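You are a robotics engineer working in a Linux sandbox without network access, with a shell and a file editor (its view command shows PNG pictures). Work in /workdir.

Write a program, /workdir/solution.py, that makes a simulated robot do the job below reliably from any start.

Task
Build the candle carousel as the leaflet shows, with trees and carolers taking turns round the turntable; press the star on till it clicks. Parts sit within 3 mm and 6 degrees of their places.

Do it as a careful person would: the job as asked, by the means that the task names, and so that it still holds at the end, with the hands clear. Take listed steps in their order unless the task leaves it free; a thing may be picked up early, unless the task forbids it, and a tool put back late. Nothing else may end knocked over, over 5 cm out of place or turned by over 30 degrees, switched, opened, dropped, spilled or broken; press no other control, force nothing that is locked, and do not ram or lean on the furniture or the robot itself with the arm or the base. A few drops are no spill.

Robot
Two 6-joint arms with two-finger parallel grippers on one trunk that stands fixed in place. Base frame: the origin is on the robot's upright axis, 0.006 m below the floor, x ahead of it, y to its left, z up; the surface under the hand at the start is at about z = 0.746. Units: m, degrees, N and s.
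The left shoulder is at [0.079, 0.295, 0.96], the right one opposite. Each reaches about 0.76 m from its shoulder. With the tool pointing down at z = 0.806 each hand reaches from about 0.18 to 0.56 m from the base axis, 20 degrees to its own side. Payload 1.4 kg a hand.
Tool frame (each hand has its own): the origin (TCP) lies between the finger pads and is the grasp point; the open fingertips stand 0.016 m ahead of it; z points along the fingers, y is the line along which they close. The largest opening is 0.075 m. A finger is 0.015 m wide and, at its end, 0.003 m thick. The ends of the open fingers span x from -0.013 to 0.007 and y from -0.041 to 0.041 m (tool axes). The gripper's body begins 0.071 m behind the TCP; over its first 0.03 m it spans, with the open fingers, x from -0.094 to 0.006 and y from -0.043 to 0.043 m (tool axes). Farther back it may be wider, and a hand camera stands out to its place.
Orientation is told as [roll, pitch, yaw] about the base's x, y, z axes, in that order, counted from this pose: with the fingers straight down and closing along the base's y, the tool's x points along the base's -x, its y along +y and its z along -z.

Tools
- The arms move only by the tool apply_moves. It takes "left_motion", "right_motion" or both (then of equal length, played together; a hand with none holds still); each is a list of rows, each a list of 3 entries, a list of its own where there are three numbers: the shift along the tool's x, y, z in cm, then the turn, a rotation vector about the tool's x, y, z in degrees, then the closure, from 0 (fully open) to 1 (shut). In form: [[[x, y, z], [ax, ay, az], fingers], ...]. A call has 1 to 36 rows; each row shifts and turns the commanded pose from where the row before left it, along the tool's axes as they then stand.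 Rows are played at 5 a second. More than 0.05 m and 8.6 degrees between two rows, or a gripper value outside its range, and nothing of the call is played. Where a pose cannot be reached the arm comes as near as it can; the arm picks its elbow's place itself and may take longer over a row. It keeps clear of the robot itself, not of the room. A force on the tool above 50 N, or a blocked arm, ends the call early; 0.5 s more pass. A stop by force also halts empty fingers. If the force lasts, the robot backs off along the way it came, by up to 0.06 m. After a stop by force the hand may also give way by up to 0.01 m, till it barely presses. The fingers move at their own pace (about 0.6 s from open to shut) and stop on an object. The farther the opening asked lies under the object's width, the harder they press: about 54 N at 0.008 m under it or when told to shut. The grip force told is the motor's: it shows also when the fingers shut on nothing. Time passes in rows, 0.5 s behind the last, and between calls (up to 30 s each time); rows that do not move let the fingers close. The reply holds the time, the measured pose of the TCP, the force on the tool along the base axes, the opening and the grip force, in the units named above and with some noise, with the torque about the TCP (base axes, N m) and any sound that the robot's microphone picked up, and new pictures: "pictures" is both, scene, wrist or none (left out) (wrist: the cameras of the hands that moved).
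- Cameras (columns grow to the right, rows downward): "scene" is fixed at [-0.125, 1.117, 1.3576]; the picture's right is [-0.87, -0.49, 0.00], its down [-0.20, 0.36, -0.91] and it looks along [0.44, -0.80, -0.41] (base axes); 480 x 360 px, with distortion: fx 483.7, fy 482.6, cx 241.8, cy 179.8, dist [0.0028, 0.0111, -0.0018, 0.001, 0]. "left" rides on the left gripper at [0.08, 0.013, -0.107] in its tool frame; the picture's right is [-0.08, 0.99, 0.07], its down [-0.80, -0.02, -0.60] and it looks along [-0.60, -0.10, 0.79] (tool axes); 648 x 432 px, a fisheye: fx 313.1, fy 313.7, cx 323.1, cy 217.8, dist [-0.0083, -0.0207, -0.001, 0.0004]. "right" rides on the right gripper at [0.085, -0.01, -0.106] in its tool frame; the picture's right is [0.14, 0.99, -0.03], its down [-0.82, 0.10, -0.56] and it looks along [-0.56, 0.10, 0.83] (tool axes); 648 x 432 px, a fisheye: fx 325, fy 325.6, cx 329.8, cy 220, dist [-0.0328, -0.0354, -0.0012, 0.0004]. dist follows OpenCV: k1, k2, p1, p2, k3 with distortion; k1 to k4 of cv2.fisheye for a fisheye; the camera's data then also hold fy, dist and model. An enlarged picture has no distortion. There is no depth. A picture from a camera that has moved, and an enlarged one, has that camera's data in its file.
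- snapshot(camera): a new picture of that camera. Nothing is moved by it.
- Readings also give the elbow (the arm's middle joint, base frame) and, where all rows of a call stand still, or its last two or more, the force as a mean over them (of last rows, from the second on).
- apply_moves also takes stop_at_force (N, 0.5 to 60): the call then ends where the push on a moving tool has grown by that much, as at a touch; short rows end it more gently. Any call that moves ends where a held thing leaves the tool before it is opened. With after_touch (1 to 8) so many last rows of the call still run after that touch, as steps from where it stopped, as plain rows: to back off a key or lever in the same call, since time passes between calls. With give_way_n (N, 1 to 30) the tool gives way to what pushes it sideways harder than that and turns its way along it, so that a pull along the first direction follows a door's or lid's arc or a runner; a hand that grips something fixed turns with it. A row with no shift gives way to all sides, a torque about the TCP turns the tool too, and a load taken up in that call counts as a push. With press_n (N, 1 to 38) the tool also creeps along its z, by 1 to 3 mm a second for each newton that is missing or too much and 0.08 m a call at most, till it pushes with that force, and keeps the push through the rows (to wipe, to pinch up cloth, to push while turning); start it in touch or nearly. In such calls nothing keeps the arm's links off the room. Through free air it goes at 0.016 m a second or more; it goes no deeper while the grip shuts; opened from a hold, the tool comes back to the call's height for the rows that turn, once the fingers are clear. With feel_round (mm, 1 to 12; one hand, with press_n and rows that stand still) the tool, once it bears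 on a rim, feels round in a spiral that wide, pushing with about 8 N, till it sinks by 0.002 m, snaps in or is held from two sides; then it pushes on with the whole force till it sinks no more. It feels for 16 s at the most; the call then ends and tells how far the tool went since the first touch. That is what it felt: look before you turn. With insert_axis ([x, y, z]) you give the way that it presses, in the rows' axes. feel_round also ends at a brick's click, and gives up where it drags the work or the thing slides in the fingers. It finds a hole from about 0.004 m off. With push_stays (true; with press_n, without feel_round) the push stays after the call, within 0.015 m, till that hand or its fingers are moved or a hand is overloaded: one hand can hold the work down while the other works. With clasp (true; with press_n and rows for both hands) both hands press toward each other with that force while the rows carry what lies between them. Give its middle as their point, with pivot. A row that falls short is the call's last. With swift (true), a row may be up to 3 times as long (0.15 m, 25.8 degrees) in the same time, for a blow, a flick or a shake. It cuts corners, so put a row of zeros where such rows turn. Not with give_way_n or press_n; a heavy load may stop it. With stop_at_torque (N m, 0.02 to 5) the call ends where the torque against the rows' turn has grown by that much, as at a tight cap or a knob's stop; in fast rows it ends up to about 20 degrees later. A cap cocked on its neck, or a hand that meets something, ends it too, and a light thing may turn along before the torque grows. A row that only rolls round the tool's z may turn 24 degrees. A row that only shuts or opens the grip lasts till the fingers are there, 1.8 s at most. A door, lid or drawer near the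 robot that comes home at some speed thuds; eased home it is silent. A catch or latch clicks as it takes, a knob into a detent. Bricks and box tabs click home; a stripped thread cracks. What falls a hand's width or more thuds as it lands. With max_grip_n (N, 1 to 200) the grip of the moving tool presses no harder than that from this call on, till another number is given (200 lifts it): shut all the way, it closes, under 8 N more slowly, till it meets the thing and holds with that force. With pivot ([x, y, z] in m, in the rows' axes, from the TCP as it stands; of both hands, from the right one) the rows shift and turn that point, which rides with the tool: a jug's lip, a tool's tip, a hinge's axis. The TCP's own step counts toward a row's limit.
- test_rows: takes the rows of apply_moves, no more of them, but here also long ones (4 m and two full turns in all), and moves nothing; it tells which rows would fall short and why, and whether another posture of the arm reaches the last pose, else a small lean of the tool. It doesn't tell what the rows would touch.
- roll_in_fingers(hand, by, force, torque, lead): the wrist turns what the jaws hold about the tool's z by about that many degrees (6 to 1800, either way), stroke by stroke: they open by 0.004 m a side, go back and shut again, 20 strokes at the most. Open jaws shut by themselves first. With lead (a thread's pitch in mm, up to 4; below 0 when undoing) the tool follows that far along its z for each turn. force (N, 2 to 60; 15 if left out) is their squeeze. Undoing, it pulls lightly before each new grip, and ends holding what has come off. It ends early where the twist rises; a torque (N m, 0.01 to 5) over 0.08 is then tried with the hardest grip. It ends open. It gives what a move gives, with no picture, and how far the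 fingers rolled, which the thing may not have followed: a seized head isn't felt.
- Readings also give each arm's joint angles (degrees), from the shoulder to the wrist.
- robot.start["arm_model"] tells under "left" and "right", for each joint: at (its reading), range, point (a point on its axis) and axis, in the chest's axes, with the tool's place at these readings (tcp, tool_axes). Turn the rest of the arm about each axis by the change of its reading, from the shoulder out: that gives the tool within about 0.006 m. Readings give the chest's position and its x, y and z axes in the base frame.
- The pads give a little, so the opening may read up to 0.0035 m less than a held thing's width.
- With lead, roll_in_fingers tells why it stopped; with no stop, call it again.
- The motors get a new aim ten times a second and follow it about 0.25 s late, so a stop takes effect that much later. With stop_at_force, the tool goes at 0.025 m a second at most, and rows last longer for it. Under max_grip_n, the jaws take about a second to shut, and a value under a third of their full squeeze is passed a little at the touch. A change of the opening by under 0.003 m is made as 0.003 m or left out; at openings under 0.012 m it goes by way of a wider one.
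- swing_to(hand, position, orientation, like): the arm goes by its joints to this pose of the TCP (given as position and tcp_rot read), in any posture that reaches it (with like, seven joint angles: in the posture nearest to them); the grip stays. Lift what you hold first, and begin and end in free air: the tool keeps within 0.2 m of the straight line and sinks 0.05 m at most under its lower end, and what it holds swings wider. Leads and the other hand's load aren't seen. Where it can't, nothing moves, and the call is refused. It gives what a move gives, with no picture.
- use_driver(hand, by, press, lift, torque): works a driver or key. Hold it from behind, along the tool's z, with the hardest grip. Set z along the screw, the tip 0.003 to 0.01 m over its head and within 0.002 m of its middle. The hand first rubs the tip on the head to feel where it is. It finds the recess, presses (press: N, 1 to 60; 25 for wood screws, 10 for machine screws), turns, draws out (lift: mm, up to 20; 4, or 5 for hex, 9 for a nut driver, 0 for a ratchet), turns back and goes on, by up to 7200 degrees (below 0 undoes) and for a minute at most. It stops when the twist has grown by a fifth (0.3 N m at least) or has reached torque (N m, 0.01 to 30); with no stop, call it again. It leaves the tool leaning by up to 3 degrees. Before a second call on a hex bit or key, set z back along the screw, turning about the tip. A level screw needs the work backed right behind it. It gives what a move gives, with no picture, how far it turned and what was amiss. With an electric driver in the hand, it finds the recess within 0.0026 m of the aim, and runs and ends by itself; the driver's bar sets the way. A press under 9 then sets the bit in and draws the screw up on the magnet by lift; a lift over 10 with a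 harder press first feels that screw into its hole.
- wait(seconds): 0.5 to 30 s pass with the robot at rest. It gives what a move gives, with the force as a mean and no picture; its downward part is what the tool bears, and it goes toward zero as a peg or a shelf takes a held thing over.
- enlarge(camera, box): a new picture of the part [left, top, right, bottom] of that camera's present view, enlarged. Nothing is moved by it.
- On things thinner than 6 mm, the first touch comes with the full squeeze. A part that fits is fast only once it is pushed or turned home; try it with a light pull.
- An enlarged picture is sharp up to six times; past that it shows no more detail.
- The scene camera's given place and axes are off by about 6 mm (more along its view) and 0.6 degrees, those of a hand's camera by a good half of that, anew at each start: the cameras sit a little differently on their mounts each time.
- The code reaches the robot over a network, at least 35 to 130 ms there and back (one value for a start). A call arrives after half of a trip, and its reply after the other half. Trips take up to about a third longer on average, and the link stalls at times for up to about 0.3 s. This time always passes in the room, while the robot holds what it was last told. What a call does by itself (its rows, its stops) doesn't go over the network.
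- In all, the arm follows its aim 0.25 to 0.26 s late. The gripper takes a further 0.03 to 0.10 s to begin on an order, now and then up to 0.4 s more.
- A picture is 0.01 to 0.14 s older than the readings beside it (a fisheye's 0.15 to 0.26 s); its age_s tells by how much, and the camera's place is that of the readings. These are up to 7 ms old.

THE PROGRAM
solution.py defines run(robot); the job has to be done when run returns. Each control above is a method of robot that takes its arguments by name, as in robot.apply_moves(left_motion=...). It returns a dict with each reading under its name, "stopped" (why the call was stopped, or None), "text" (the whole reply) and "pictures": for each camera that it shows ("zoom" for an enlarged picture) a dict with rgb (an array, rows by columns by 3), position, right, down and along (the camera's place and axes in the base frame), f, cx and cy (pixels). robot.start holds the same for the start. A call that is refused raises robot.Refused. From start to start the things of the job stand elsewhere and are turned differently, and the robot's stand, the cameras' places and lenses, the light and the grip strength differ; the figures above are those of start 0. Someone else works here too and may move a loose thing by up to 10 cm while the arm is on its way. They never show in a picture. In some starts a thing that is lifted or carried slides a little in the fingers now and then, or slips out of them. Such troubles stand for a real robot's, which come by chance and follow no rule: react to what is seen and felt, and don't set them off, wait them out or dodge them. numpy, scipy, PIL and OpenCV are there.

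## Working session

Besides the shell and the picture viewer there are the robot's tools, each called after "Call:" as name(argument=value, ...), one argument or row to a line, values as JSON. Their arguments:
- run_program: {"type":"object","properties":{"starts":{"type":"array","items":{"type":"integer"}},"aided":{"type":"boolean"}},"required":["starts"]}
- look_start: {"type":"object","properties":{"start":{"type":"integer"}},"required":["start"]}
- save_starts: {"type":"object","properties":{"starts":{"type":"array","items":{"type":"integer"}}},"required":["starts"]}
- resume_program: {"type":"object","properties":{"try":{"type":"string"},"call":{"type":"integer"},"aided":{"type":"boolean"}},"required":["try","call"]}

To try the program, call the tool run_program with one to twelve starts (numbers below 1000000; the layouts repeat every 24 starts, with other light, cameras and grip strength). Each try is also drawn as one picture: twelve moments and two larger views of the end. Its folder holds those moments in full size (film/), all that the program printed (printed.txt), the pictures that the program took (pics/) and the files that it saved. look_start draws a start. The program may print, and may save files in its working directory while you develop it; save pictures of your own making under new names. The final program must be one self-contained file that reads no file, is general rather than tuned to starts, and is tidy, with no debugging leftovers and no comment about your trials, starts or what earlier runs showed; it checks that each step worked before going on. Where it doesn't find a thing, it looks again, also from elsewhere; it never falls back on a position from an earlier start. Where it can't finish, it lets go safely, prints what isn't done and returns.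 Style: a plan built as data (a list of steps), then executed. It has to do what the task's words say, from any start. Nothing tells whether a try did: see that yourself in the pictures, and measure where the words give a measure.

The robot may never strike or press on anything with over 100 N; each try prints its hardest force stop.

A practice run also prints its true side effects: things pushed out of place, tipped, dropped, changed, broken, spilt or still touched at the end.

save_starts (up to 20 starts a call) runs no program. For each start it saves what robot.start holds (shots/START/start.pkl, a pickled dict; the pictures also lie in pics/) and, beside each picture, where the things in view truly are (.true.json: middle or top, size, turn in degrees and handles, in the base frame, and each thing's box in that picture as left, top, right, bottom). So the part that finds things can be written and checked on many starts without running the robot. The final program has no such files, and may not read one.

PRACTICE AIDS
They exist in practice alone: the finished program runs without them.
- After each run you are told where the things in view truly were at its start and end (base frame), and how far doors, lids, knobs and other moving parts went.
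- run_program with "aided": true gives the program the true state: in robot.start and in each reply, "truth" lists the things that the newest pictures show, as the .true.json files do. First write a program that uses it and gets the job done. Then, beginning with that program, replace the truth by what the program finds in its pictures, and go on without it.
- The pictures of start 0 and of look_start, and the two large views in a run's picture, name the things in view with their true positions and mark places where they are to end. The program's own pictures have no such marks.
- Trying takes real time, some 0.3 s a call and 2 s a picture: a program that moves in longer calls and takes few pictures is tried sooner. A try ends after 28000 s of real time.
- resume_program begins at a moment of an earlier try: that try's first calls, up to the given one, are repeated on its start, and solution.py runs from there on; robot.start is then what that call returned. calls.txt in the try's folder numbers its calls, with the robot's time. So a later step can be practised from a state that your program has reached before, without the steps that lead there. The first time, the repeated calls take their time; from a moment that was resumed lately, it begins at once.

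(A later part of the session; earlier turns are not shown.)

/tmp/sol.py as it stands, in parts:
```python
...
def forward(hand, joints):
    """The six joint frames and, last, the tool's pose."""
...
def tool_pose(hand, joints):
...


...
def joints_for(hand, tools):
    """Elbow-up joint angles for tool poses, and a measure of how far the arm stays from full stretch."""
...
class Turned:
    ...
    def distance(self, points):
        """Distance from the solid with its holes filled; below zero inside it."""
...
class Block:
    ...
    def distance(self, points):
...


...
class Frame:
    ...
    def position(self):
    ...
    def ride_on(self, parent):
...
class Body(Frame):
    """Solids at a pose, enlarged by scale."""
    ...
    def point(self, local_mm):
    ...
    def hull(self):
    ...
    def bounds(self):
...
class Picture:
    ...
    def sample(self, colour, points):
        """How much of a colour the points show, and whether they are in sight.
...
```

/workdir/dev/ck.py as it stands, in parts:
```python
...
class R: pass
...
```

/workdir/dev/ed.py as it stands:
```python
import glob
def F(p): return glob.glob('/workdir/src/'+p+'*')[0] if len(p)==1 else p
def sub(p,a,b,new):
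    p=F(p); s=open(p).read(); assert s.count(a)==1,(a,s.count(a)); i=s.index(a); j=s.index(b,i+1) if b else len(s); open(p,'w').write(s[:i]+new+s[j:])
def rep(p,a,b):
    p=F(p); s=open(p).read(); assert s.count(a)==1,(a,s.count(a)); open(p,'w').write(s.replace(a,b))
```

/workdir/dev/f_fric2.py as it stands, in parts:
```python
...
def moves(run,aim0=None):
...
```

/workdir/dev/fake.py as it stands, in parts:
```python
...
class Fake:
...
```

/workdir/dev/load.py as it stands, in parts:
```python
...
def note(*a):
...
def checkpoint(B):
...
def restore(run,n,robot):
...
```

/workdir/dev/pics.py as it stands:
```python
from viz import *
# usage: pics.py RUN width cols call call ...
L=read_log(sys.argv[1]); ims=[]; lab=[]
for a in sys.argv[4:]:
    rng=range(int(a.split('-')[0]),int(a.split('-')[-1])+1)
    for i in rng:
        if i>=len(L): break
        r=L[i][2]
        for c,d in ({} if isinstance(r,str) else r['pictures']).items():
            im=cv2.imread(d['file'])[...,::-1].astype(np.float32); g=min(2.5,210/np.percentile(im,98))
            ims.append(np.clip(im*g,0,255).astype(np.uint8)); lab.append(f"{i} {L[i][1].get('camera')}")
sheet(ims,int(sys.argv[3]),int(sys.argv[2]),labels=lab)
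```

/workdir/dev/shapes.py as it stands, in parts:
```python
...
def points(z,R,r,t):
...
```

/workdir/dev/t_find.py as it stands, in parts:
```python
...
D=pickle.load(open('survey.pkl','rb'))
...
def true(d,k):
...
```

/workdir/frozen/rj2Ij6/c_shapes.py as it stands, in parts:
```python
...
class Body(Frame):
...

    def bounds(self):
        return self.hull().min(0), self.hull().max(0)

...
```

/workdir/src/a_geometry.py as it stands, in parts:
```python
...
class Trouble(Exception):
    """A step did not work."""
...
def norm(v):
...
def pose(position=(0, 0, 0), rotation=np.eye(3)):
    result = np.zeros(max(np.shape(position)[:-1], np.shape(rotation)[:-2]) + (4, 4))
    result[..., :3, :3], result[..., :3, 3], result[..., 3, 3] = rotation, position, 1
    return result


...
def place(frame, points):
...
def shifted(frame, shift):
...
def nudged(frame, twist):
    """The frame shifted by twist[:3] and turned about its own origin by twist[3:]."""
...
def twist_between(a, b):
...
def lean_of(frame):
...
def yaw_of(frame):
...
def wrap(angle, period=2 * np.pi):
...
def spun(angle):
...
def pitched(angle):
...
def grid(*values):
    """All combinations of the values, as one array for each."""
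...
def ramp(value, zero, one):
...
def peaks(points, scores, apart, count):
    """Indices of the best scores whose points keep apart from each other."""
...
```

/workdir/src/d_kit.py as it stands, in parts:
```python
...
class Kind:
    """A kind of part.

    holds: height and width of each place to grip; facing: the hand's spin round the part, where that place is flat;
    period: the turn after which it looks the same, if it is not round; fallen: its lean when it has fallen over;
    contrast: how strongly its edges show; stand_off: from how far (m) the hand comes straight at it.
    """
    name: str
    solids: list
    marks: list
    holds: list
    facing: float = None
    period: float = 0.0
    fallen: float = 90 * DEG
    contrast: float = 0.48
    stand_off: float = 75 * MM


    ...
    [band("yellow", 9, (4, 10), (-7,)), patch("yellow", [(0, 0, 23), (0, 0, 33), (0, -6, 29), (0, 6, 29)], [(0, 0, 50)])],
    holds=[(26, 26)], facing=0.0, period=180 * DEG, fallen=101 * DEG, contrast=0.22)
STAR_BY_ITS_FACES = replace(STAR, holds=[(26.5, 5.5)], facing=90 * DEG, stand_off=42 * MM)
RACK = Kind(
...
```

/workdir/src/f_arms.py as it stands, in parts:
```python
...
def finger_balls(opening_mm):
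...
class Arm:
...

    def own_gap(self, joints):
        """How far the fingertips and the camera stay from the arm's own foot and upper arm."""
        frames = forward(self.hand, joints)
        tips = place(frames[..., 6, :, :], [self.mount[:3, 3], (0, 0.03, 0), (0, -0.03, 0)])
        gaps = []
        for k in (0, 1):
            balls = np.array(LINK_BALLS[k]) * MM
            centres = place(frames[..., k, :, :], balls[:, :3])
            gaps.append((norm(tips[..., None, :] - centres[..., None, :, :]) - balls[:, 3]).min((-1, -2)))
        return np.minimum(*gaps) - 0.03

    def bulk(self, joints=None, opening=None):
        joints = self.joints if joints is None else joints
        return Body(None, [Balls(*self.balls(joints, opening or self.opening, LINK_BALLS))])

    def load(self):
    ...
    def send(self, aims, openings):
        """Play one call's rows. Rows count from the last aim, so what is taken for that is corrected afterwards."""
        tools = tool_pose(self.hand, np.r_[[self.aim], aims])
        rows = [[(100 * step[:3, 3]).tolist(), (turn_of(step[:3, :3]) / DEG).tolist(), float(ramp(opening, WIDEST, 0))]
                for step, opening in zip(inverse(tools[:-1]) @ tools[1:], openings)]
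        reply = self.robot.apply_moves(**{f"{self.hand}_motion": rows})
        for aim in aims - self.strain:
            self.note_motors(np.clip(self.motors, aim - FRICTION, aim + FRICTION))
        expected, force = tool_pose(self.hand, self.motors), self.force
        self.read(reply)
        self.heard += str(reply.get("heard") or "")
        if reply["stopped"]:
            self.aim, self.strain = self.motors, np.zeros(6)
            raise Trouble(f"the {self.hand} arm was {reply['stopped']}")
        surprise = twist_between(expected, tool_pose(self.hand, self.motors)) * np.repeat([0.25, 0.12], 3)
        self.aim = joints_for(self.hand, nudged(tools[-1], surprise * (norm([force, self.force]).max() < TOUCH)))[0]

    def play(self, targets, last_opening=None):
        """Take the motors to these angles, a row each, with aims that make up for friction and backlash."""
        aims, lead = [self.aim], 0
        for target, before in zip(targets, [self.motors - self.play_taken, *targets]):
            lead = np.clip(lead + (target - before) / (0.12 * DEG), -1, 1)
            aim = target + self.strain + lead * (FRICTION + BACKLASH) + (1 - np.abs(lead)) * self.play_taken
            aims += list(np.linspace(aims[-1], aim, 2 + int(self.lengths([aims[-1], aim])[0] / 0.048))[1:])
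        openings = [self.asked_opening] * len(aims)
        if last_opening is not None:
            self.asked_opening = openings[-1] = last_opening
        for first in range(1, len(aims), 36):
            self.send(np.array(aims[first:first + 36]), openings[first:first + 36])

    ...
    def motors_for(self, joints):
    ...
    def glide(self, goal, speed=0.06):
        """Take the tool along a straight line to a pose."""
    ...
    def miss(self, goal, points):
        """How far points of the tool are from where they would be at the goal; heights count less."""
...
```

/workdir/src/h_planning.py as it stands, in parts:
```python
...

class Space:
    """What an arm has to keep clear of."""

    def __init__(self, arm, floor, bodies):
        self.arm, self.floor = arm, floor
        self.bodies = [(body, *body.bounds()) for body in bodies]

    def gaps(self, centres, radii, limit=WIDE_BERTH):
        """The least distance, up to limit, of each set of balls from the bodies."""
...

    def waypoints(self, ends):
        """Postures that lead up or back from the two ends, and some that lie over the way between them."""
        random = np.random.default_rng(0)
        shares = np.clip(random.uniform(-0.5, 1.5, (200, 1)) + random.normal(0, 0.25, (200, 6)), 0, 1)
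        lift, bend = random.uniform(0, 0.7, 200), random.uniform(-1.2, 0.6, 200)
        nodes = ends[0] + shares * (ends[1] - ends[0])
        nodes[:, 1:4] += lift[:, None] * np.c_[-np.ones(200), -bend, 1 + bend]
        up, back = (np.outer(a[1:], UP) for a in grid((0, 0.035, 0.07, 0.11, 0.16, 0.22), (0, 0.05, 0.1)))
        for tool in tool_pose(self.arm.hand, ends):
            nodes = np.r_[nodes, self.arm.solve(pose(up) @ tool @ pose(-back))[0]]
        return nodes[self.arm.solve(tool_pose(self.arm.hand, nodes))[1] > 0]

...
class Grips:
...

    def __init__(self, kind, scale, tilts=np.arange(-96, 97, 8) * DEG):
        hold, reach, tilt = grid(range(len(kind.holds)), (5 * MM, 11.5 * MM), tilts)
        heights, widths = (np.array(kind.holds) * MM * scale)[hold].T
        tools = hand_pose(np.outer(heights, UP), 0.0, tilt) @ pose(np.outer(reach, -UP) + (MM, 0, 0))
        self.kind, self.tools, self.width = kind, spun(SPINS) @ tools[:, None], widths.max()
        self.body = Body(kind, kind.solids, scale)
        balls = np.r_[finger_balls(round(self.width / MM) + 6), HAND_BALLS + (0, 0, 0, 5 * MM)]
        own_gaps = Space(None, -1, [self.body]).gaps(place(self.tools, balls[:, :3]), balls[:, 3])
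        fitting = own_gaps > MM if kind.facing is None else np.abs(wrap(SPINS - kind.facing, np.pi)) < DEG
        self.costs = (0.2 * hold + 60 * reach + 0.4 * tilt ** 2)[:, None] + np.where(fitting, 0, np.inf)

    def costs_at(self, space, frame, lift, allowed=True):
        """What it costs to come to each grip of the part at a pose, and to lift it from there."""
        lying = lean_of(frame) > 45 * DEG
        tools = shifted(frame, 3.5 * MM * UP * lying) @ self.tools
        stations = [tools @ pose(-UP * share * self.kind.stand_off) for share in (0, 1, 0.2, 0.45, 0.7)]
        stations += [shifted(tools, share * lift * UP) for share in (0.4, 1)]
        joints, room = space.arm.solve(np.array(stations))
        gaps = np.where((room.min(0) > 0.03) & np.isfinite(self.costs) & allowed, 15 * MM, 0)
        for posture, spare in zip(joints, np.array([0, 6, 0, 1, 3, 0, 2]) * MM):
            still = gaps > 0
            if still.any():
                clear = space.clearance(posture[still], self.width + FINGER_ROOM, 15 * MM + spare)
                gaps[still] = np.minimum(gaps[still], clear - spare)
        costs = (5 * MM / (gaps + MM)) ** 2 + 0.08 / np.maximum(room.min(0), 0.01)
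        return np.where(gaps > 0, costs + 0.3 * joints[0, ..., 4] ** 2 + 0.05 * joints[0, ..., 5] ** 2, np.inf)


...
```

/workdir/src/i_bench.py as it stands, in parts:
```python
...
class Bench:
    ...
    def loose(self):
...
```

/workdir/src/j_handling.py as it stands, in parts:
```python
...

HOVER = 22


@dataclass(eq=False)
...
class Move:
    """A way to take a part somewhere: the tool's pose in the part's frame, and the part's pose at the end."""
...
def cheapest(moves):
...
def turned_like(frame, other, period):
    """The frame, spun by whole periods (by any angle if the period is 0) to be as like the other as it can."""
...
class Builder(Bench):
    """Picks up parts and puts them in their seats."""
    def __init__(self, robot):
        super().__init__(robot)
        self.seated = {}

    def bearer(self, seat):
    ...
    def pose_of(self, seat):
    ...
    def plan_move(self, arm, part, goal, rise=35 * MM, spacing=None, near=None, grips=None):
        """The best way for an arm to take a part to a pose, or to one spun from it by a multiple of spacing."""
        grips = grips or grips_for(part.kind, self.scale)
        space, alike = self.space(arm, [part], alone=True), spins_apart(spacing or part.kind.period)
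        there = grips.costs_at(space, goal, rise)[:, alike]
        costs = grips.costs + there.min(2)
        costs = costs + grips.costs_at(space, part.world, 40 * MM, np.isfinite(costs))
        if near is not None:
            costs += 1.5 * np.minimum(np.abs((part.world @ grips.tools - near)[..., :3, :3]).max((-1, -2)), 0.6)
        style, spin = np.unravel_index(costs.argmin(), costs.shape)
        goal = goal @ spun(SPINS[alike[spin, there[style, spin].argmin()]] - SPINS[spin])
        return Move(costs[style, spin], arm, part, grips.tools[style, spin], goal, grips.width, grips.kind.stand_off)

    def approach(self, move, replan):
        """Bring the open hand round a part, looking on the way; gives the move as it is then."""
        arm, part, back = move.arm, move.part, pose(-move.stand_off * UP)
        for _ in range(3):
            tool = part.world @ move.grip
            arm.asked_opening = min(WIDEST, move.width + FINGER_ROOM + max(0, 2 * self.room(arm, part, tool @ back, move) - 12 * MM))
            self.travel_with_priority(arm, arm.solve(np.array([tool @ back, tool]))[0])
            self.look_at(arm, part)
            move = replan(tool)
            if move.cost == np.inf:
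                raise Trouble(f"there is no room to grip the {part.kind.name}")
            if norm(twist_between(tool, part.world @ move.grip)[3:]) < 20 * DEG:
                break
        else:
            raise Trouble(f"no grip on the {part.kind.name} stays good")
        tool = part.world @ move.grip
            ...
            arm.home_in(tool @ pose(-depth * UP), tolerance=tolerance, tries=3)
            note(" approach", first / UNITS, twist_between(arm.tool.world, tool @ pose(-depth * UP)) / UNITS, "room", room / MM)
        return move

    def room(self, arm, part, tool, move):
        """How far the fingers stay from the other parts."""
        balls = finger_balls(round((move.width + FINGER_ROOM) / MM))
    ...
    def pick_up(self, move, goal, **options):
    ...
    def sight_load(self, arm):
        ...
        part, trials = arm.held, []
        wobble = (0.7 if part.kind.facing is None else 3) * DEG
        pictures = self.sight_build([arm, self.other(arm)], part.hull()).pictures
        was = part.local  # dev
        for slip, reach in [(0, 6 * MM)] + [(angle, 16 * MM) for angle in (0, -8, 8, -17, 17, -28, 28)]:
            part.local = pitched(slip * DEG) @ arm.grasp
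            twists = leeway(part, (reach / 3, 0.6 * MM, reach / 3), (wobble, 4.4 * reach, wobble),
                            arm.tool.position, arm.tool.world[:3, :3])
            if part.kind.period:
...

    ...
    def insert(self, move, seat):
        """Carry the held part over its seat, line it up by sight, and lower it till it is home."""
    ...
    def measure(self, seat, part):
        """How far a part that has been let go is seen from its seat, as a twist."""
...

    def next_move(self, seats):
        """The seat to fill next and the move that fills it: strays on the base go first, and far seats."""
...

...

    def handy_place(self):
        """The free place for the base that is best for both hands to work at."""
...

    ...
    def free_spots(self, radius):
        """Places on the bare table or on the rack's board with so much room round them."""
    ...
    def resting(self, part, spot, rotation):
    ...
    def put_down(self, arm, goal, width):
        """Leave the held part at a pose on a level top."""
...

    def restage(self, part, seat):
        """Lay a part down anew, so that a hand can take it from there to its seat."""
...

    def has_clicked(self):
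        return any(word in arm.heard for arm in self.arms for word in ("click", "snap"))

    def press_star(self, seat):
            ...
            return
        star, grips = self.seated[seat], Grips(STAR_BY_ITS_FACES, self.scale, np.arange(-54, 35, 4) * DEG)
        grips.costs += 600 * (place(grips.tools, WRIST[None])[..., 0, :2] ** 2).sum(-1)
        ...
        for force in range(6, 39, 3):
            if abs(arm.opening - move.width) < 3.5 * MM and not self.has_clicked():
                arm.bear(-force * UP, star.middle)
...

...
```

View /tmp/m.png

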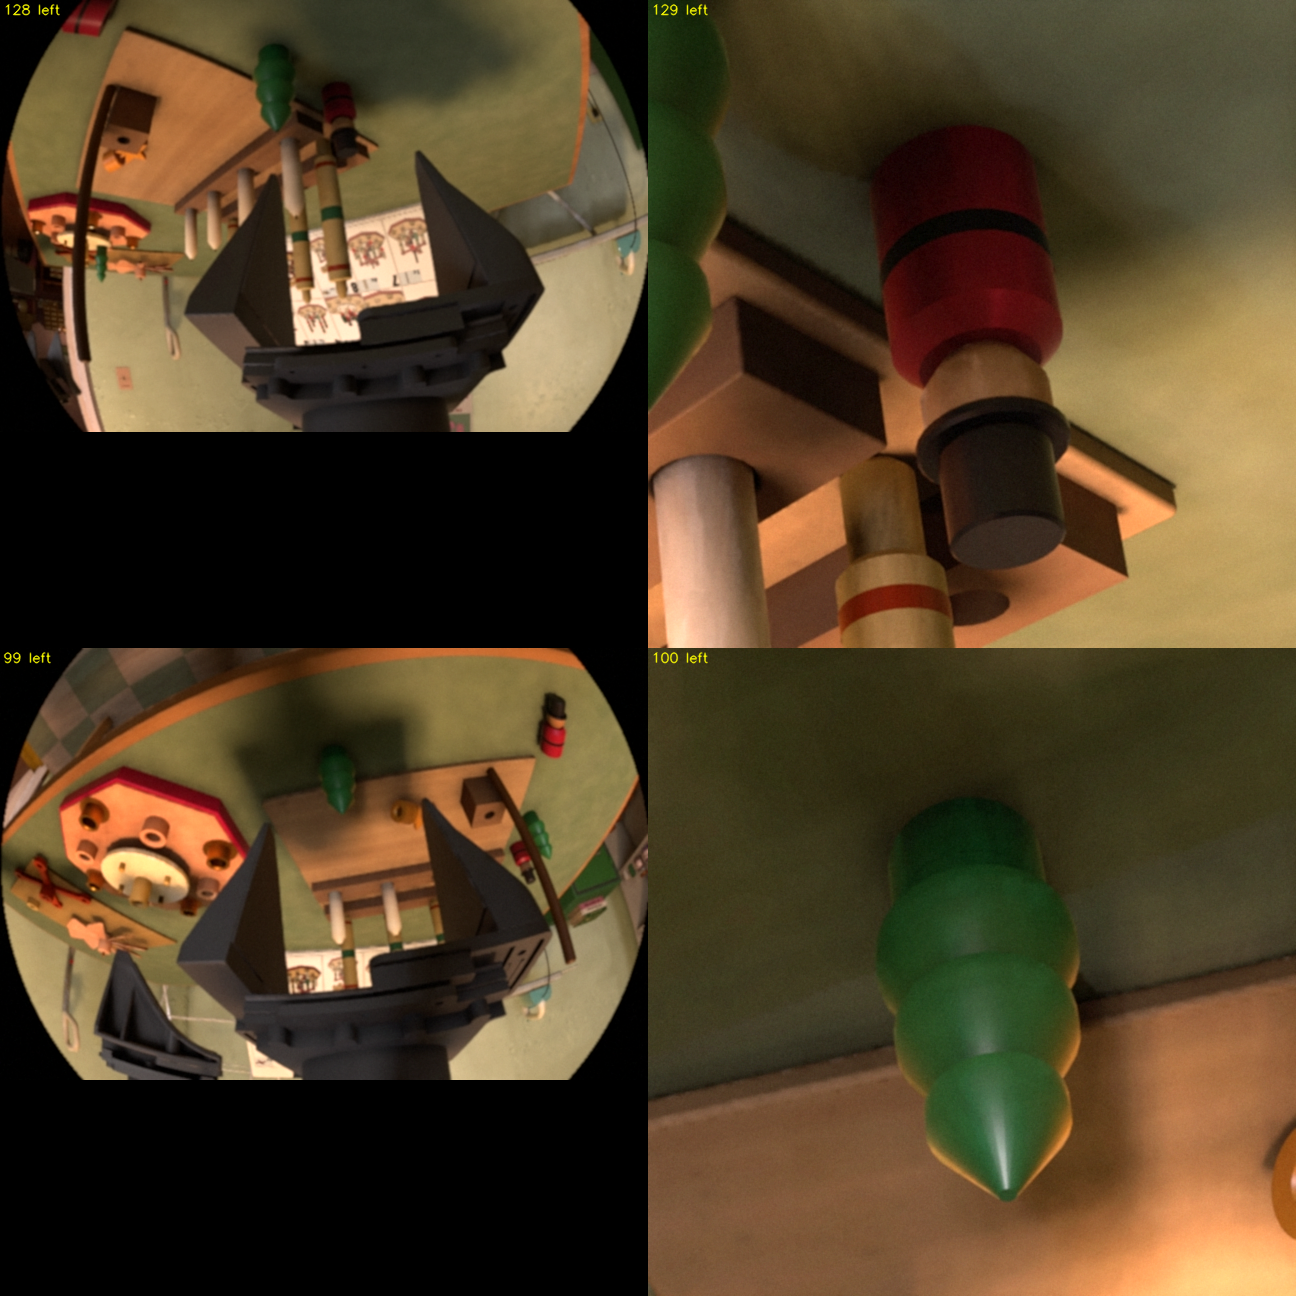

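```bash
cd /workdir/dev; ls -t | head -50 | tr '\n' ' '; ls ../runs | tr '\n' ' '; ls ../shots/4 ../shots/4/pics; python - <<'X'
import json,glob
f=sorted(glob.glob('/workdir/shots/20/**/*.true.json',recursive=True)); print(f)
t=json.load(open(f[-1])); print(str(t)[:600])
X
```

```text
gaps.py t3.py t2.py t1.py ck.py s.sh __pycache__ t_press.py build.py load.py mksol.sh e1.py heard.py v9.py harness.py t_route.py ed.py f_fric5.py f_fric4.py f_fric3.py f_fric2.py tm.py pics.py calls.py t_room.py cand.pkl t_plan.py t_find2.py f_rack.py v8.py v7.py par.sh v6.py v5.py v4.py stats.py labels.pkl mk_labels.py v3.py v2.py v1.py survey.pkl t_find.py mk_survey.py jl.py shapes.py close.pkl viz.py t_cal2.py t_cal.py 003_start1 004_start1 005_start0 006_start0 007_start0 007_start1 007_start5 008_start20 008_start6 009_start20 010_start11 010_start20 011_start0 011_start1 011_start10 011_start11 011_start2 011_start3 011_start4 011_start5 011_start6 011_start7 011_start8 011_start9 012_start10 012_start7 013_start7 014_start12 014_start13 014_start14 014_start15 014_start16 014_start17 014_start18 014_start19 014_start20 014_start21 014_start22 014_start23 015_start2 016_start2 017_start2 018_start2 019_start0 019_start1 020_start18 020_start2 020_start20 020_start3 020_start4 020_start5 ../shots/4:
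pics
start.pkl

../shots/4/pics:
000_left.json
000_left.png
000_left.true.json
000_right.json
000_right.png
000_right.true.json
000_scene.json
000_scene.png
000_scene.true.json
['/workdir/shots/20/pics/000_left.true.json', '/workdir/shots/20/pics/000_right.true.json', '/workdir/shots/20/pics/000_scene.true.json']
{'time_s': 0.0, 'things': [{'name': 'carousel base', 'centre': [0.402, 0.081, 0.759], 'size': [0.216, 0.216, 0.033], 'yaw': -89.0, 'tilt': 0, 'foot_top_z': [0.743, 0.776], 'box': [196, 171, 269, 214]}, {'name': 'carousel turntable', 'centre': [0.275, -0.292, 0.772], 'size': [0.098, 0.098, 0.044], 'yaw': -81.0, 'tilt': 0, 'foot_top_z': [0.75, 0.794], 'box': [311, 144, 335, 160]}, {'name': 'green fir tree', 'centre': [0.333, 0.517, 0.754], 'size': [0.025, 0.025, 0.058], 'yaw': -3.0, 'tilt': 96, 'foot_top_z': [0.736, 0.772], 'box': [146, 264, 166, 282]}, {'name': 'red caroler', 'centre': [0.225, 
```

```bash
cd /workdir/dev; cat t_plan.py | head -50; cat mk_survey.py | head -20; cat par.sh; cat t_find2.py | head -20
```

```text
from t_find import *
from fake import Fake
R={**pickle.load(open('/tmp/cand0.pkl','rb')),**pickle.load(open('/tmp/cand1.pkl','rb'))}
pickle.dump(R,open('cand.pkl','wb'))
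K={k.name:k for k in list(KIT)+[RACK]}
STEPS=[[(TURNTABLE,18*UP)],[((CAROLER,TREE)[i%2],p+36*UP) for i,p in enumerate(PEGS)],[(PILLAR,p+17*UP) for p in SOCKETS],[(CROSS,131.5*UP)],[(SPINDLE,40*UP)],[(CANDLE,p+17.8*UP) for p in CUPS],[(FAN,182*UP)],[(STAR,214*UP)]]
for run,d in list(D.items())[int(sys.argv[1])::2]:
    B=Bench(Fake(int(run[9:]))); B.table,B.scale=d['table'],d['scale']; B.base=Body(BASE,BASE.solids,B.scale,d['base'])
    for a,(e,m) in zip(B.arms,d['arms']): a.errors,a.mount=e,m
    F=pose(d['base'][:3,3])@spun(wrap(yaw_of(d['base']),np.pi/2))
    B.unknown=[Body(None,[Block([(x,y,z) for y in (-340,340) for x,z in ((135,0),(600,0),(190,300),(600,300))])],local=F)]
    loose=[Body(K[n],K[n].solids,B.scale,W) for n,W,*_ in R[run]]; B.things=[B.base]+loose; t0=time.time()
    msg=f"{run[9:]} d={norm((F[:3,3]-SHOULDER['left'])[:2]):.2f},{norm((F[:3,3]-SHOULDER['right'])[:2]):.2f}"
    for seats in STEPS:
        for k,at in sorted(seats,key=lambda s:-norm(place(F,s[1]*MM)-SHOULDER['left'])):
            G=Grips(k,B.scale); W=F@pose(at*MM*B.scale); best=(np.inf,None); why=''
            al=G.alike() if k is not STAR else Grips(FAN,1).alike()
            for a in B.arms:
                q=G.costs_at(B.space(a,alone=True),W,.135 if k is SPINDLE else .035)[:,al].min(2)
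                why+=a.hand[0].upper()*int(np.isfinite(q.min()))
                for b in [b for b in loose if b.kind is k]:
                    p=G.costs_at(B.space(a,[b],alone=True),b.world,.04,np.isfinite(q)); c=p+q+G.costs
                    if c.min()<best[0]: i=np.unravel_index(c.argmin(),c.shape); best=(c.min(),b,a.hand[0],np.arange(-96,97,8)[i[0]%25])
            if best[1] is None:
                msg+=f' {k.name[:3]}:XX{why}'; c=[b for b in loose if b.kind is k]
                if not c: msg+='?'; continue
                b=c[0]
            else: msg+=f' {k.name[:2]}{best[2].upper()}{best[3]}/{best[0]:.0f}'; b=best[1]
            loose.remove(b); b.world=W
    print(msg,round(time.time()-t0))
from viz import *
import sys
out={}
if os.path.exists('survey.pkl'): out=pickle.load(open('survey.pkl','rb'))
for run in sys.argv[1:]:
    try: B,P,r=load_run(run)
    except End: print(run,'failed'); continue
    out[run]=dict(P=list(P.values()),base=B.base.world,scale=B.scale,table=B.table,truth=r.truth,arms=[(a.errors,a.mount) for a in B.arms]); print(run,len(P))
pickle.dump(out,open('survey.pkl','wb'))
export OMP_NUM_THREADS=1 OPENBLAS_NUM_THREADS=1; f=$1; shift; python $f 0 "$@" > /tmp/o0 2>&1 & python $f 1 "$@" > /tmp/o1 2>&1; wait; cat /tmp/o0 /tmp/o1 | sort -n -s -k1,1
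from t_find import *
R={}
for run,d in list(D.items())[int(sys.argv[1])::2]:
    F=pose(d['base'][:3,3])@spun(wrap(yaw_of(d['base']),np.pi/2))
    x,y=grid(np.arange(-.29,.12,.003),np.arange(-.54,.54,.003)); spots=place(F,np.c_[x,y,x*0+.004]); spots=spots[norm(spots-d['base'][:3,3])>.11]; t0=time.time()
    rack=find_rack(d['P'],spots-[0,0,.004],d['scale']); tr=time.time()-t0
    f=find_parts(d['P'],[k for k,n in KIT.items() for _ in range(n)],[Body(BASE,BASE.solids,d['scale'],d['base']),rack],spots,d['scale']); msg=''
    for s in f:
        T=true(d,s.body.kind); e=norm(T-s.body.middle).min()/MM if len(T) else 0; l=lean_of(s.body.world)/DEG
        if e>13 or s.merit<.75 or l>30 and s.body.kind is not STAR: msg+=f' {s.body.kind.name[:4]} m{s.merit:.2f} e{e:.0f} l{l:.0f};'
    print(run[9:],len(f),round(time.time()-t0),'s',round(tr),msg)
    R[run]=[(s.body.kind.name,s.body.world,[(d['P'].index(p),m) for p,m in s.mounts.items()],s.merit) for s in f]
    R[run].append(('rack',rack.world,[],1))
    for p in d['P']: p.cache={}
pickle.dump(R,open(f'/tmp/cand{sys.argv[1]}.pkl','wb'))
```

```bash
cd /workdir/dev; cat > t4.py <<'X'
from ck import *
B=restore('020_start20',476,R()); s=[t for t in B.things if t.kind is STAR][0]; rack=[t for t in B.things if t.kind is RACK][0]
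print(s.world,lean_of(s.world)/DEG,(s.position[2]-B.table)/MM,rack.own(s.position)/MM,rack.own(s.point([0,0,30]))/MM,(s.point([0,0,30])[2]-B.table)/MM,(rack.position[2]-B.table)/MM)
X
python t4.py; python pics.py 020_start20 648 2 488-491; cat fake.py | head -20; head -8 t_find.py
```

```text
[[ 0.31  0.47 -0.83  0.23]
 [-0.06 -0.86 -0.51  0.42]
 [-0.95  0.2  -0.24  0.76]
 [ 0.    0.    0.    1.  ]] 103.66467526971448 19.925605899167476 [-96.65  86.55  18.09] [-121.47   71.23   11.08] 12.450749743362355 -0.2179044215071535
"""A robot that only has kinematics."""
from load import *
class Fake:
    class Refused(Exception): pass
    def __init__(s,start):
        s.start=pickle.load(open(f'/workdir/shots/{start}/start.pkl','rb')); s.last=dict(s.start); s.t=0; s.n=0; s.pics=0
        s.aim={h:pose(s.start[h+'_position'],Rotation.from_euler('xyz',s.start[h+'_tcp_rot'],degrees=True).as_matrix()@FINGERS_DOWN) for h in HANDS}; s.trail=[]
    def apply_moves(s,**k):
        s.n+=1
        for h in HANDS:
            for sh,rv,g in k.get(h+'_motion',[]):
                assert norm(sh)<=5 and norm(rv)<=8.6,(sh,rv)
                s.aim[h]=s.aim[h]@pose(np.array(sh)/100,turn(np.array(rv)*DEG)); s.last[h+'_opening']=.075*(1-g); s.t+=.2
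            s.last[h+'_position']=s.aim[h][:3,3]; s.last[h+'_tcp_rot']=Rotation.from_matrix(s.aim[h][:3,:3]@FINGERS_DOWN).as_euler('xyz',degrees=True)
        s.t+=.6; return dict(s.last)
from viz import *
D=pickle.load(open('survey.pkl','rb'))
KINDS=[(TURNTABLE,1),(CROSS,1),(FAN,1),(PILLAR,4),(CANDLE,4),(SPINDLE,1),(TREE,2),(CAROLER,2),(STAR,1)]
def true(d,k):
    T0=d['truth'][0]; off=d['base'][:3,3]-(T0['centre'][:2]+T0['foot_top_z'][:1])
    return np.array([t['centre']+off for t in d['truth'] if k.name in t['name']]).reshape(-1,3)
if __name__=='__main__':
  for run,d in D.items():
```

View /tmp/m.png

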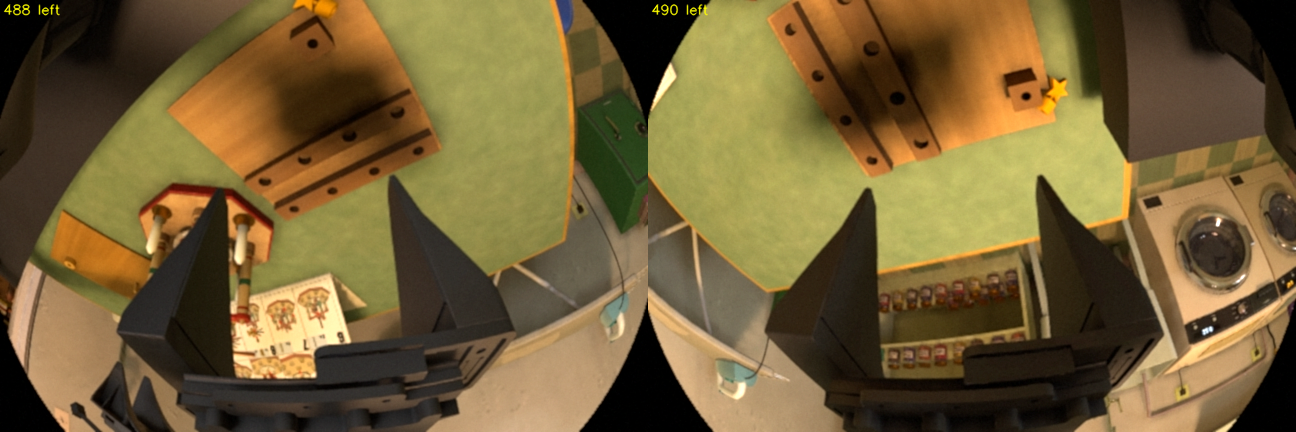

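```bash
cd /workdir/dev; cat > e2.py <<'X'
from ed import *
rep('a','np.zeros(max(np.shape(position)[:-1], np.shape(rotation)[:-2]) + (4, 4))','np.zeros(np.broadcast_shapes(np.shape(position)[:-1], np.shape(rotation)[:-2]) + (4, 4))')
rep('d','holds=[(26, 26)]','holds=[(30, 29.5)]')
rep('d','holds=[(26.5, 5.5)]','holds=[(30, 5.5)]')
rep('j','if abs(arm.opening - move.width) < 3.5 * MM and not','if arm.opening > 2 * MM and not')
# the controller's own view of the shelf
sub('f','    def own_gap','    def bulk','''    def own_gap(self, joints):
        """How far the fingertips and the camera stay from the arm's own foot and upper arm."""
        frames = forward(self.hand, joints)
        tips = place(frames[..., 6, :, :], [self.mount[:3, 3], (0, 0.03, 0), (0, -0.03, 0)])
        gaps = []
        for k in (0, 1):
            balls = np.array(LINK_BALLS[k]) * MM
            centres = place(frames[..., k, :, :], balls[:, :3])
            gaps.append((norm(tips[..., None, :] - centres[..., None, :, :]) - balls[:, 3]).min((-1, -2)))
        return np.minimum(*gaps) - 0.03

''')
sub('f','        surprise = twist','    def play','''        surprise = twist_between(expected, tool_pose(self.hand, self.motors)) * (norm([force, self.force]).max() < TOUCH)
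        gains = np.maximum(np.repeat([0.25, 0.12], 3), ramp(norm(surprise[:3]), 5 * MM, 12 * MM))
        self.aim = joints_for(self.hand, nudged(tools[-1], gains * surprise))[0]

''')
sub('h','class Space','    def waypoints','''def berth(body):
    """The extra distance to keep from a part that stands tall and loose."""
    tippy = body.kind in (PILLAR, SPINDLE, CANDLE) and body.parent is None and lean_of(body.world) < 45 * DEG
    return 5 * MM * tippy


class Space:
    """What an arm has to keep clear of."""

    def __init__(self, arm, floor, bodies):
        self.arm, self.floor = arm, floor
        self.bodies = [(body, berth(body), *body.bounds(berth(body))) for body in bodies]

    def gaps(self, centres, radii, limit=WIDE_BERTH):
        """The least distance, up to limit, of each set of balls from the bodies."""
        x, y, z = points = np.ascontiguousarray(centres.reshape(-1, 3).T)
        radii = np.broadcast_to(radii, centres.shape[:-1]).ravel()
        free = np.minimum(radii + limit, z - self.floor)
        for body, extra, low, high in self.bodies:
            near = np.flatnonzero((z - free < high[2]) & (y + free > low[1]) & (y - free < high[1]))
            near = near[(x[near] + free[near] > low[0]) & (x[near] - free[near] < high[0])]
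            if len(near):
                free[near] = body.distance(points[:, near].T, free[near] + extra) - extra
        return (free - radii).reshape(centres.shape[:-1]).min(-1)

    def clearance(self, joints, opening, limit=WIDE_BERTH, load=None):
        """The arm's least gap in each posture; load gives points of a held part in the tool's frame.

        The robot keeps off its own shelf by the motors' angles, so there has to be room by those too.
        """
        centres, radii = self.arm.balls(joints, opening, load=load)
        gaps = np.minimum(self.gaps(centres, radii, limit), self.arm.own_gap(joints))
        near = Space(None, 0, [SHELF]).gaps(centres[:, ::3], radii[::3], 0.07) < 0.06
        if near.any():
            as_read = self.arm.balls(self.arm.motors_for(joints[near]), opening)
            gaps[near] = np.minimum(gaps[near], Space(None, 0, [SHELF]).gaps(*as_read) - 3 * MM)
        return gaps

''')
rep('c','''    def bounds(self):
        return self.hull().min(0), self.hull().max(0)''','''    def bounds(self, margin):
        return self.hull().min(0) - margin, self.hull().max(0) + margin''')
rep('h','''    def __init__(self, kind, scale, tilts=np.arange(-96, 97, 8) * DEG):
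        hold, reach, tilt = grid(range(len(kind.holds)), (5 * MM, 11.5 * MM), tilts)''','''    def __init__(self, kind, scale, tilts=range(-144, 145, 8)):
        hold, reach, tilt = grid(range(len(kind.holds)), (5 * MM, 11.5 * MM), np.array(tilts) * DEG)''')
rep('h','0.4 * tilt ** 2)','np.minimum(0.4 * tilt ** 2, 1))')
# handling
rep('j','        self.seated = {}\n','        self.seated, self.tried = {}, []\n')
rep('j','''        if near is not None:
            costs += 1.5''','''        for hand, tool in self.tried[:None if near is None else -1]:
            apart = np.abs((part.world @ grips.tools - tool) * [1, 1, 1, 15]).max((-1, -2))
            costs += 3 * (hand == arm.hand) * ramp(apart, 0.7, 0)
        if near is not None:
            costs += 1.5''')
rep('j','''pose(-move.stand_off * UP)
        for _ in range(3):''','''pose(-move.stand_off * UP)
        self.tried.append((arm.hand, part.world @ move.grip))
        for _ in range(3):''')
rep('j','''"room", room / MM)
        return move''','''"room", room / MM)
            if arm.miss(tool @ pose(-depth * UP), (0, 0, 0)) > 5 * MM:
                arm.glide(tool @ back)
                raise Trouble(f"the hand did not get to the {part.kind.name}")
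        return move''')
rep('j','''        for slip, reach in [(0, 6 * MM)] + [(angle, 16 * MM) for angle in (0, -8, 8, -17, 17, -28, 28)]:
            part.local = pitched(slip * DEG) @ arm.grasp
''','''        slips = itertools.product((0, -8, 8, -17, 17, -28, 28), (0, -7, 7, -15, 15) if part.kind.period else (0,))
        for (swing, spin), reach in [((0, 0), 6 * MM)] + [(slip, 16 * MM) for slip in sorted(slips, key=norm)[:25]]:
            part.local = pitched(swing * DEG) @ arm.grasp @ spun(spin * DEG)
''')
sub('j','    def next_move','    def handy_place','''    def move_to_seat(self, parts, seat):
        return cheapest(self.plan_move(arm, part, self.pose_of(seat), **seat.options) for arm in self.arms for part in parts)

    def next_move(self, seats):
        """The seat to fill next and the move that fills it: strays on the base go first, far seats, and easy moves."""
        parts = [part for part in self.loose() if any(part.kind is seat.kind for seat in seats)]
        parts = [part for part in parts if norm((part.middle - self.base.position)[:2]) < 0.11] or parts
        seats, options = [seat for seat in seats if any(part.kind is seat.kind for part in parts)], []
        for seat in sorted(seats, key=lambda each: -norm(self.pose_of(each)[:3, 3] - SHOULDER["left"])):
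            options.append((seat, self.move_to_seat([part for part in parts if part.kind is seat.kind], seat)))
            if options[-1][1].cost < AWKWARD:
                break
        return min(options, key=lambda option: option[1].cost)

    def fill(self, *seats):
        """Put a part in each of these seats."""
        for _ in range(3 * len(seats) + 1):
            empty = [seat for seat in seats if seat not in self.seated]
            if not empty:
                return
            seat, move = self.next_move(empty)
            checkpoint(self)
            detour = self.plan_detour(move.part, seat) if move.cost > AWKWARD else Move()
            if detour.cost < move.cost:
                note("STAGE", seat.kind.name, detour.arm.hand, detour.cost, "for", move.cost)
                detour = self.pick_up(detour, detour.goal)
                self.put_down(detour.arm, detour.goal, detour.width)
                continue
            if move.cost == np.inf:
                break
            note("MOVE", seat.kind.name, seat.at, move.arm.hand, move.cost, "tilt", np.arccos(-move.grip[2, 2]) / DEG)
            move = self.pick_up(move, self.pose_of(seat), **seat.options)
            self.insert(move, seat)
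            move.part.world = turned_like(self.pose_of(seat), move.part.world, 0)
            self.measure(seat, move.part)
            self.seated[seat], self.tried = move.part, []
        raise Trouble(f"no hand can take the {seat.kind.name} to its place")

''')
sub('j','    def restage','    def has_clicked','''    def plan_detour(self, part, seat):
        """A move that lays a part down anew, where it is easier to take to its seat; its cost is that of both moves."""
        spots = self.free_spots(0.015 + np.ptp(part.corners, axis=0).max() / 2)
        spots = spots[peaks(spots, -norm(spots[:, :2] - (0.36, 0.15)), 0.07, 6)]
        turns = spun(SPINS[::2]) @ pitched(part.kind.fallen) if lean_of(part.world) > 45 * DEG else [pose()]
        best, index = Move(), self.things.index(part)
        for spot, frame in itertools.product(spots, turns):
            there = Body(part.kind, part.solids, self.scale, self.resting(part, spot, frame[:3, :3]))
            self.things[index] = there
            second = self.move_to_seat([there], seat)
            self.things[index] = part
            if second.cost + 1 < best.cost:
                first = cheapest(self.plan_move(arm, part, there.world) for arm in self.arms)
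                best = cheapest([best, replace(first, cost=first.cost + second.cost)])
        return best

''')
rep('j','HOVER = 22\n','HOVER = 22\nAWKWARD = 6.0\n')
X
python e2.py; cat > t_plan.py <<'X'
from t_find import *
from fake import Fake
R=pickle.load(open('cand.pkl','rb'))
K={k.name:k for k in list(KIT)+[RACK]}
def scene(run):
    d=D[run]; B=Builder(Fake(int(run[9:]))); B.table,B.scale=d['table'],d['scale']; 
    B.zone=F=pose(d['base'][:3,3])@spun(wrap(yaw_of(d['base']),np.pi/2)); B.base=Body(BASE,BASE.solids,B.scale,F)
    for a,(e,m) in zip(B.arms,d['arms']): a.errors,a.mount=e,m
    B.keep_out=[Body(None,LEAFLET,local=F)]
    B.things=[B.base]+[Body(K[n],K[n].solids,B.scale,W) for n,W,*_ in R[run]]
    spots=B.spots(8*MM); amount,seen=np.sum([p.sample("warm",spots) for p in d['P']],0); B.boards=spots[(amount>.75*seen)&(norm(spots-B.base.position)>.125)]
    for p in d['P']: p.cache={}
    return B
def tilt(m): return round(np.arccos(-m.grip[2,2])/DEG)
if __name__=='__main__':
  runs=[r for r in D if len(sys.argv)<3 or r[9:] in sys.argv[2:]]
  for run in runs[int(sys.argv[1])::2]:
    B=scene(run); t0=time.time(); B.base.world=shifted(B.base.world,B.handy_place()); msg=f"{run[9:]}"
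    for st in PLAN:
        if st.action is not Builder.fill: continue
        for _ in st.seats:
            empty=[s for s in st.seats if s not in B.seated]
            if not any(p.kind is s.kind for p in B.loose() for s in empty): msg+=' ?'; break
            seat,m=B.next_move(empty)
            if m.cost>2.5: msg+=f' {seat.kind.name[:3]}{m.arm.hand[0].upper()}{tilt(m)}/{m.cost:.1f}'+'_'*bool(lean_of(m.part.world)>.8)
            if m.cost>AWKWARD:
                d=B.plan_detour(m.part,seat); msg+=f'>{d.cost:.1f}'
            m.part.world=B.pose_of(seat); m.part.ride_on(B.bearer(seat)); B.seated[seat]=m.part
    print(msg,round(time.time()-t0),'s',flush=True)
X
time sh par.sh t_plan.py
```

```text
0 carL8/2.8 carL8/2.7 pilL144/inf>inf pilL144/inf>inf pilL144/inf>inf ? spiL144/inf>inf canL144/inf>inf canL144/inf>inf canL144/inf>inf canL144/inf>inf staL88/6.2_>8.4 10 s
Traceback (most recent call last):
  File "/workdir/dev/t_plan.py", line 24, in <module>
    seat,m=B.next_move(empty)
           ~~~~~~~~~~~^^^^^^^
  File "/workdir/src/j_handling.py", line 302, in next_move
    for seat in sorted(seats, key=lambda each: -norm(self.pose_of(each)[:3, 3] - SHOULDER["left"])):
                ~~~~~~^^^^^^^^^^^^^^^^^^^^^^^^^^^^^^^^^^^^^^^^^^^^^^^^^^^^^^^^^^^^^^^^^^^^^^^^^^^^^
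  File "/workdir/src/j_handling.py", line 302, in <lambda>
    for seat in sorted(seats, key=lambda each: -norm(self.pose_of(each)[:3, 3] - SHOULDER["left"])):
                                                     ~~~~~~~~~~~~^^^^^^
  File "/workdir/src/j_handling.py", line 68, in pose_of
    return pose(self.bearer(seat).point(seat.at), self.base.world[:3, :3])
                ~~~~~~~~~~~^^^^^^
  File "/workdir/src/j_handling.py", line 65, in bearer
    return next(thing for thing in self.built() if thing.kind is seat.on)
StopIteration
1 ? pilL144/inf>inf pilL144/inf>inf pilL144/inf>inf pilL144/inf>inf spiL144/inf_>inf canL144/inf>inf canL144/inf>inf canL144/inf>inf canL144/inf>inf staL88/6.1_>9.1 12 s
2 carL0/21.9>23.3 pilL144/inf>inf pilL144/inf>inf pilL144/inf>inf pilL144/inf>inf spiL144/inf>inf canL144/inf>inf canL144/inf>inf canL144/inf>inf canL144/inf>inf staL144/inf_>8.8 13 s
3 pilL144/inf>inf pilL144/inf>inf pilL144/inf>inf ? spiL144/inf>inf canL144/inf>inf canL144/inf>inf canL144/inf>inf canL144/inf>inf staL144/inf_>inf 10 s
4 treL144/inf_>4.7 pilL144/inf>inf pilL144/inf>inf pilL144/inf>inf ? spiL144/inf>inf canL144/inf>inf canL144/inf>inf canL144/inf>inf canL144/inf>inf staL144/inf_>inf 21 s
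5 pilL144/inf>inf pilL144/inf>inf pilL144/inf>inf ? spiL144/inf>inf canL144/inf>inf canL144/inf>inf canL144/inf>inf canL144/inf>inf staL144/inf>2.1 7 s
6 carL0/2.8 pilL144/inf>inf pilL144/inf>inf pilL144/inf>inf pilL144/inf>inf spiL144/inf>inf canL144/inf>inf canL144/inf>inf canL144/inf>inf canL144/inf>inf staL144/inf_>inf 10 s
8 pilL144/inf>inf pilL144/inf>inf pilL144/inf>inf pilL144/inf>inf spiL144/inf_>inf canL144/inf>inf canL144/inf>inf canL144/inf>inf canL144/inf>inf staL144/inf_>inf 12 s
9 ? pilL144/inf>inf pilL144/inf>inf pilL144/inf>inf pilL144/inf>inf spiL144/inf>inf canL144/inf>inf canL144/inf>inf canL144/inf>inf canL144/inf>inf staL144/inf_>inf 10 s
10 pilL144/inf>inf pilL144/inf>inf pilL144/inf>inf pilL144/inf>inf spiL144/inf>inf canL144/inf>inf canL144/inf>inf canL144/inf>inf canL144/inf>inf staL144/inf_>inf 10 s
12 pilL144/inf>inf pilL144/inf>inf pilL144/inf>inf ? spiL144/inf>inf canL144/inf>inf canL144/inf>inf canL144/inf>inf canL144/inf>inf staL88/11.5_>14.6 10 s
14 pilL144/inf>inf pilL144/inf>inf pilL144/inf>inf pilL144/inf>inf spiL144/inf>inf canL144/inf>inf canL144/inf>inf canL144/inf>inf canL144/inf>inf staL144/inf_>inf 10 s
16 carL32/2.7 carL48/2.7 pilL144/inf>inf pilL144/inf>inf pilL144/inf>inf pilL144/inf>inf spiL144/inf>inf canL144/inf>inf canL144/inf>inf canL144/inf>inf canL144/inf>inf staL144/inf>inf 7 s
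18 carL144/inf_>5.2 pilL144/inf>inf pilL144/inf>inf pilL144/inf>inf pilL144/inf>inf spiL144/inf>inf canL144/inf>inf canL144/inf>inf canL144/inf>inf canL144/inf>inf staL144/inf_>8.2 21 s
20 carL56/2.7_ treL144/inf_>4.9 pilL144/inf>inf pilL144/inf>inf pilL144/inf>inf ? spiL144/inf>inf canL144/inf>inf canL144/inf>inf canL144/inf>inf canL144/inf>inf staL144/inf_>inf 18 s
22 carL144/inf_>26.9 pilL144/inf>inf pilL144/inf>inf pilL144/inf>inf pilL144/inf>inf spiL144/inf>inf canL144/inf>inf canL144/inf>inf canL144/inf>inf canL144/inf>inf staL144/inf>5.1 18 s
real	2m17.956s
user	3m24.308s
sys	0m3.206s
```

```bash
cd /workdir/dev; cat > e3.py <<'X'
from ed import *
rep('d','facing: float = None','facings: tuple = ()')
rep('d',"facing: the hand's spin round the part, where that place is flat;","facings: the hand's spins (degrees), where it is not round;")
rep('d','facing=0.0','facings=(0, 15, 165)')
rep('d','facing=90 * DEG','facings=(90,)')
rep('j','(0.7 if part.kind.facing is None else 3)','(3 if part.kind.facings else 0.7)')
rep('j','np.arange(-54, 35, 4) * DEG','range(-54, 35, 4)')
sub('h','    def clearance','        gaps = np.minimum(self.gaps(centres','''    def clearance(self, joints, opening, limit=WIDE_BERTH, load=None, top=0.0):
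        """The arm's least gap in each posture, with the points of a load in the tool's frame.

        The fingertips may touch a level top at the given height. The robot keeps off its own shelf by the motors'
        angles, so there has to be room by those too.
        """
        centres, radii = self.arm.balls(joints, opening, load=load)
        tips = np.flatnonzero(finger_balls(0)[:, 2] > 0)
        centres[:, tips, 2] = np.maximum(centres[:, tips, 2], top + 11 * MM)
''')
sub('h','        self.body = Body(kind','        stations = [tools','''        self.body = Body(None, kind.solids, scale)
        balls = np.r_[finger_balls(round(self.width / MM) + 6), HAND_BALLS + (0, 0, 0, 5 * MM)]
        own_gaps = Space(None, -1, [self.body]).gaps(place(self.tools, balls[:, :3]), balls[:, 3])
        misfits = np.where(own_gaps > MM, 0, np.inf)
        if kind.facings:
            askew = np.abs(wrap(SPINS - kind.facings[0] * DEG, np.pi))
            misfits = np.where(np.isin(np.rint(SPINS / DEG) % 180, kind.facings), 2 * askew, np.inf)
        self.costs = (0.2 * hold + 60 * reach + np.minimum(0.4 * tilt ** 2, 1))[:, None] + misfits

    def costs_at(self, space, frame, lift, allowed=True):
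        """What it costs to come to each grip of the part at a pose, and to lift it from there."""
        tools, top = frame @ self.tools, place(frame, self.body.hull())[:, 2].min() * (lean_of(frame) > 45 * DEG)
        tips = [(x, side * (self.width + FINGER_ROOM) / 2, 16 * MM) for x in (-5 * MM, 6 * MM) for side in (-1, 1)]
        depths = np.maximum(top - place(tools, tips)[..., 2].min(-1), 0)
        allowed = allowed & (depths < 4 * MM)
''')
rep('h','15 * MM + spare)','15 * MM + spare, top=top)')
rep('h','np.maximum(room.min(0), 0.01)\n','np.maximum(room.min(0), 0.01) + 0.3 * depths / MM\n')
rep('/workdir/dev/t_plan.py',"msg+=' ?'; break","msg+=' ?'; s=empty[0]; b=Body(s.kind,s.kind.solids,B.scale,B.pose_of(s)); b.ride_on(B.bearer(s)); B.things.append(b); break")
X
python e3.py; time sh par.sh t_plan.py
```

```text
0 carL8/2.8 carL8/2.7 ? staL72/3.1_ 5 s
1 ? spiL144/inf_>inf staL88/5.3_ 9 s
2 carL0/21.9>23.3 staL144/inf_>7.9 11 s
3 ? staL144/inf_>inf 9 s
4 treL144/inf_>4.8 ? canR40/2.9 staL144/inf_>inf 19 s
5 ? 5 s
6 carL0/2.8 staL144/inf_>inf 9 s
8 spiL144/inf_>inf staL144/inf_>inf 15 s
9 ? canL24/2.8 staL144/inf_>inf 9 s
10 staL144/inf_>inf 9 s
11 carL24/4.4 ? staL56/4.5_ 5 s
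12 ? canL24/2.6 staL88/12.4_>14.0 9 s
13 staL144/inf_>inf 9 s
14 staL144/inf_>6.7 10 s
15 carL40/3.2 staL144/inf_>6.7 9 s
16 carL32/2.7 carL48/2.7 staL144/inf>inf 6 s
17 treR8/4.2 carL40/3.0 carL144/inf>inf staL144/inf_>inf 12 s
18 carL144/inf_>4.8 staL144/inf_>6.2 21 s
19 carL40/2.5 staL144/inf_>6.9 9 s
20 carL56/2.7_ treL64/30.6_>4.8 ? staL144/inf_>inf 19 s
21 staL144/inf_>6.7 10 s
22 carL144/inf_>6.4 canL24/2.8 17 s
23 treR48/3.3 staL144/inf_>inf 11 s
real	2m11.461s
user	4m5.618s
sys	0m4.052s
```

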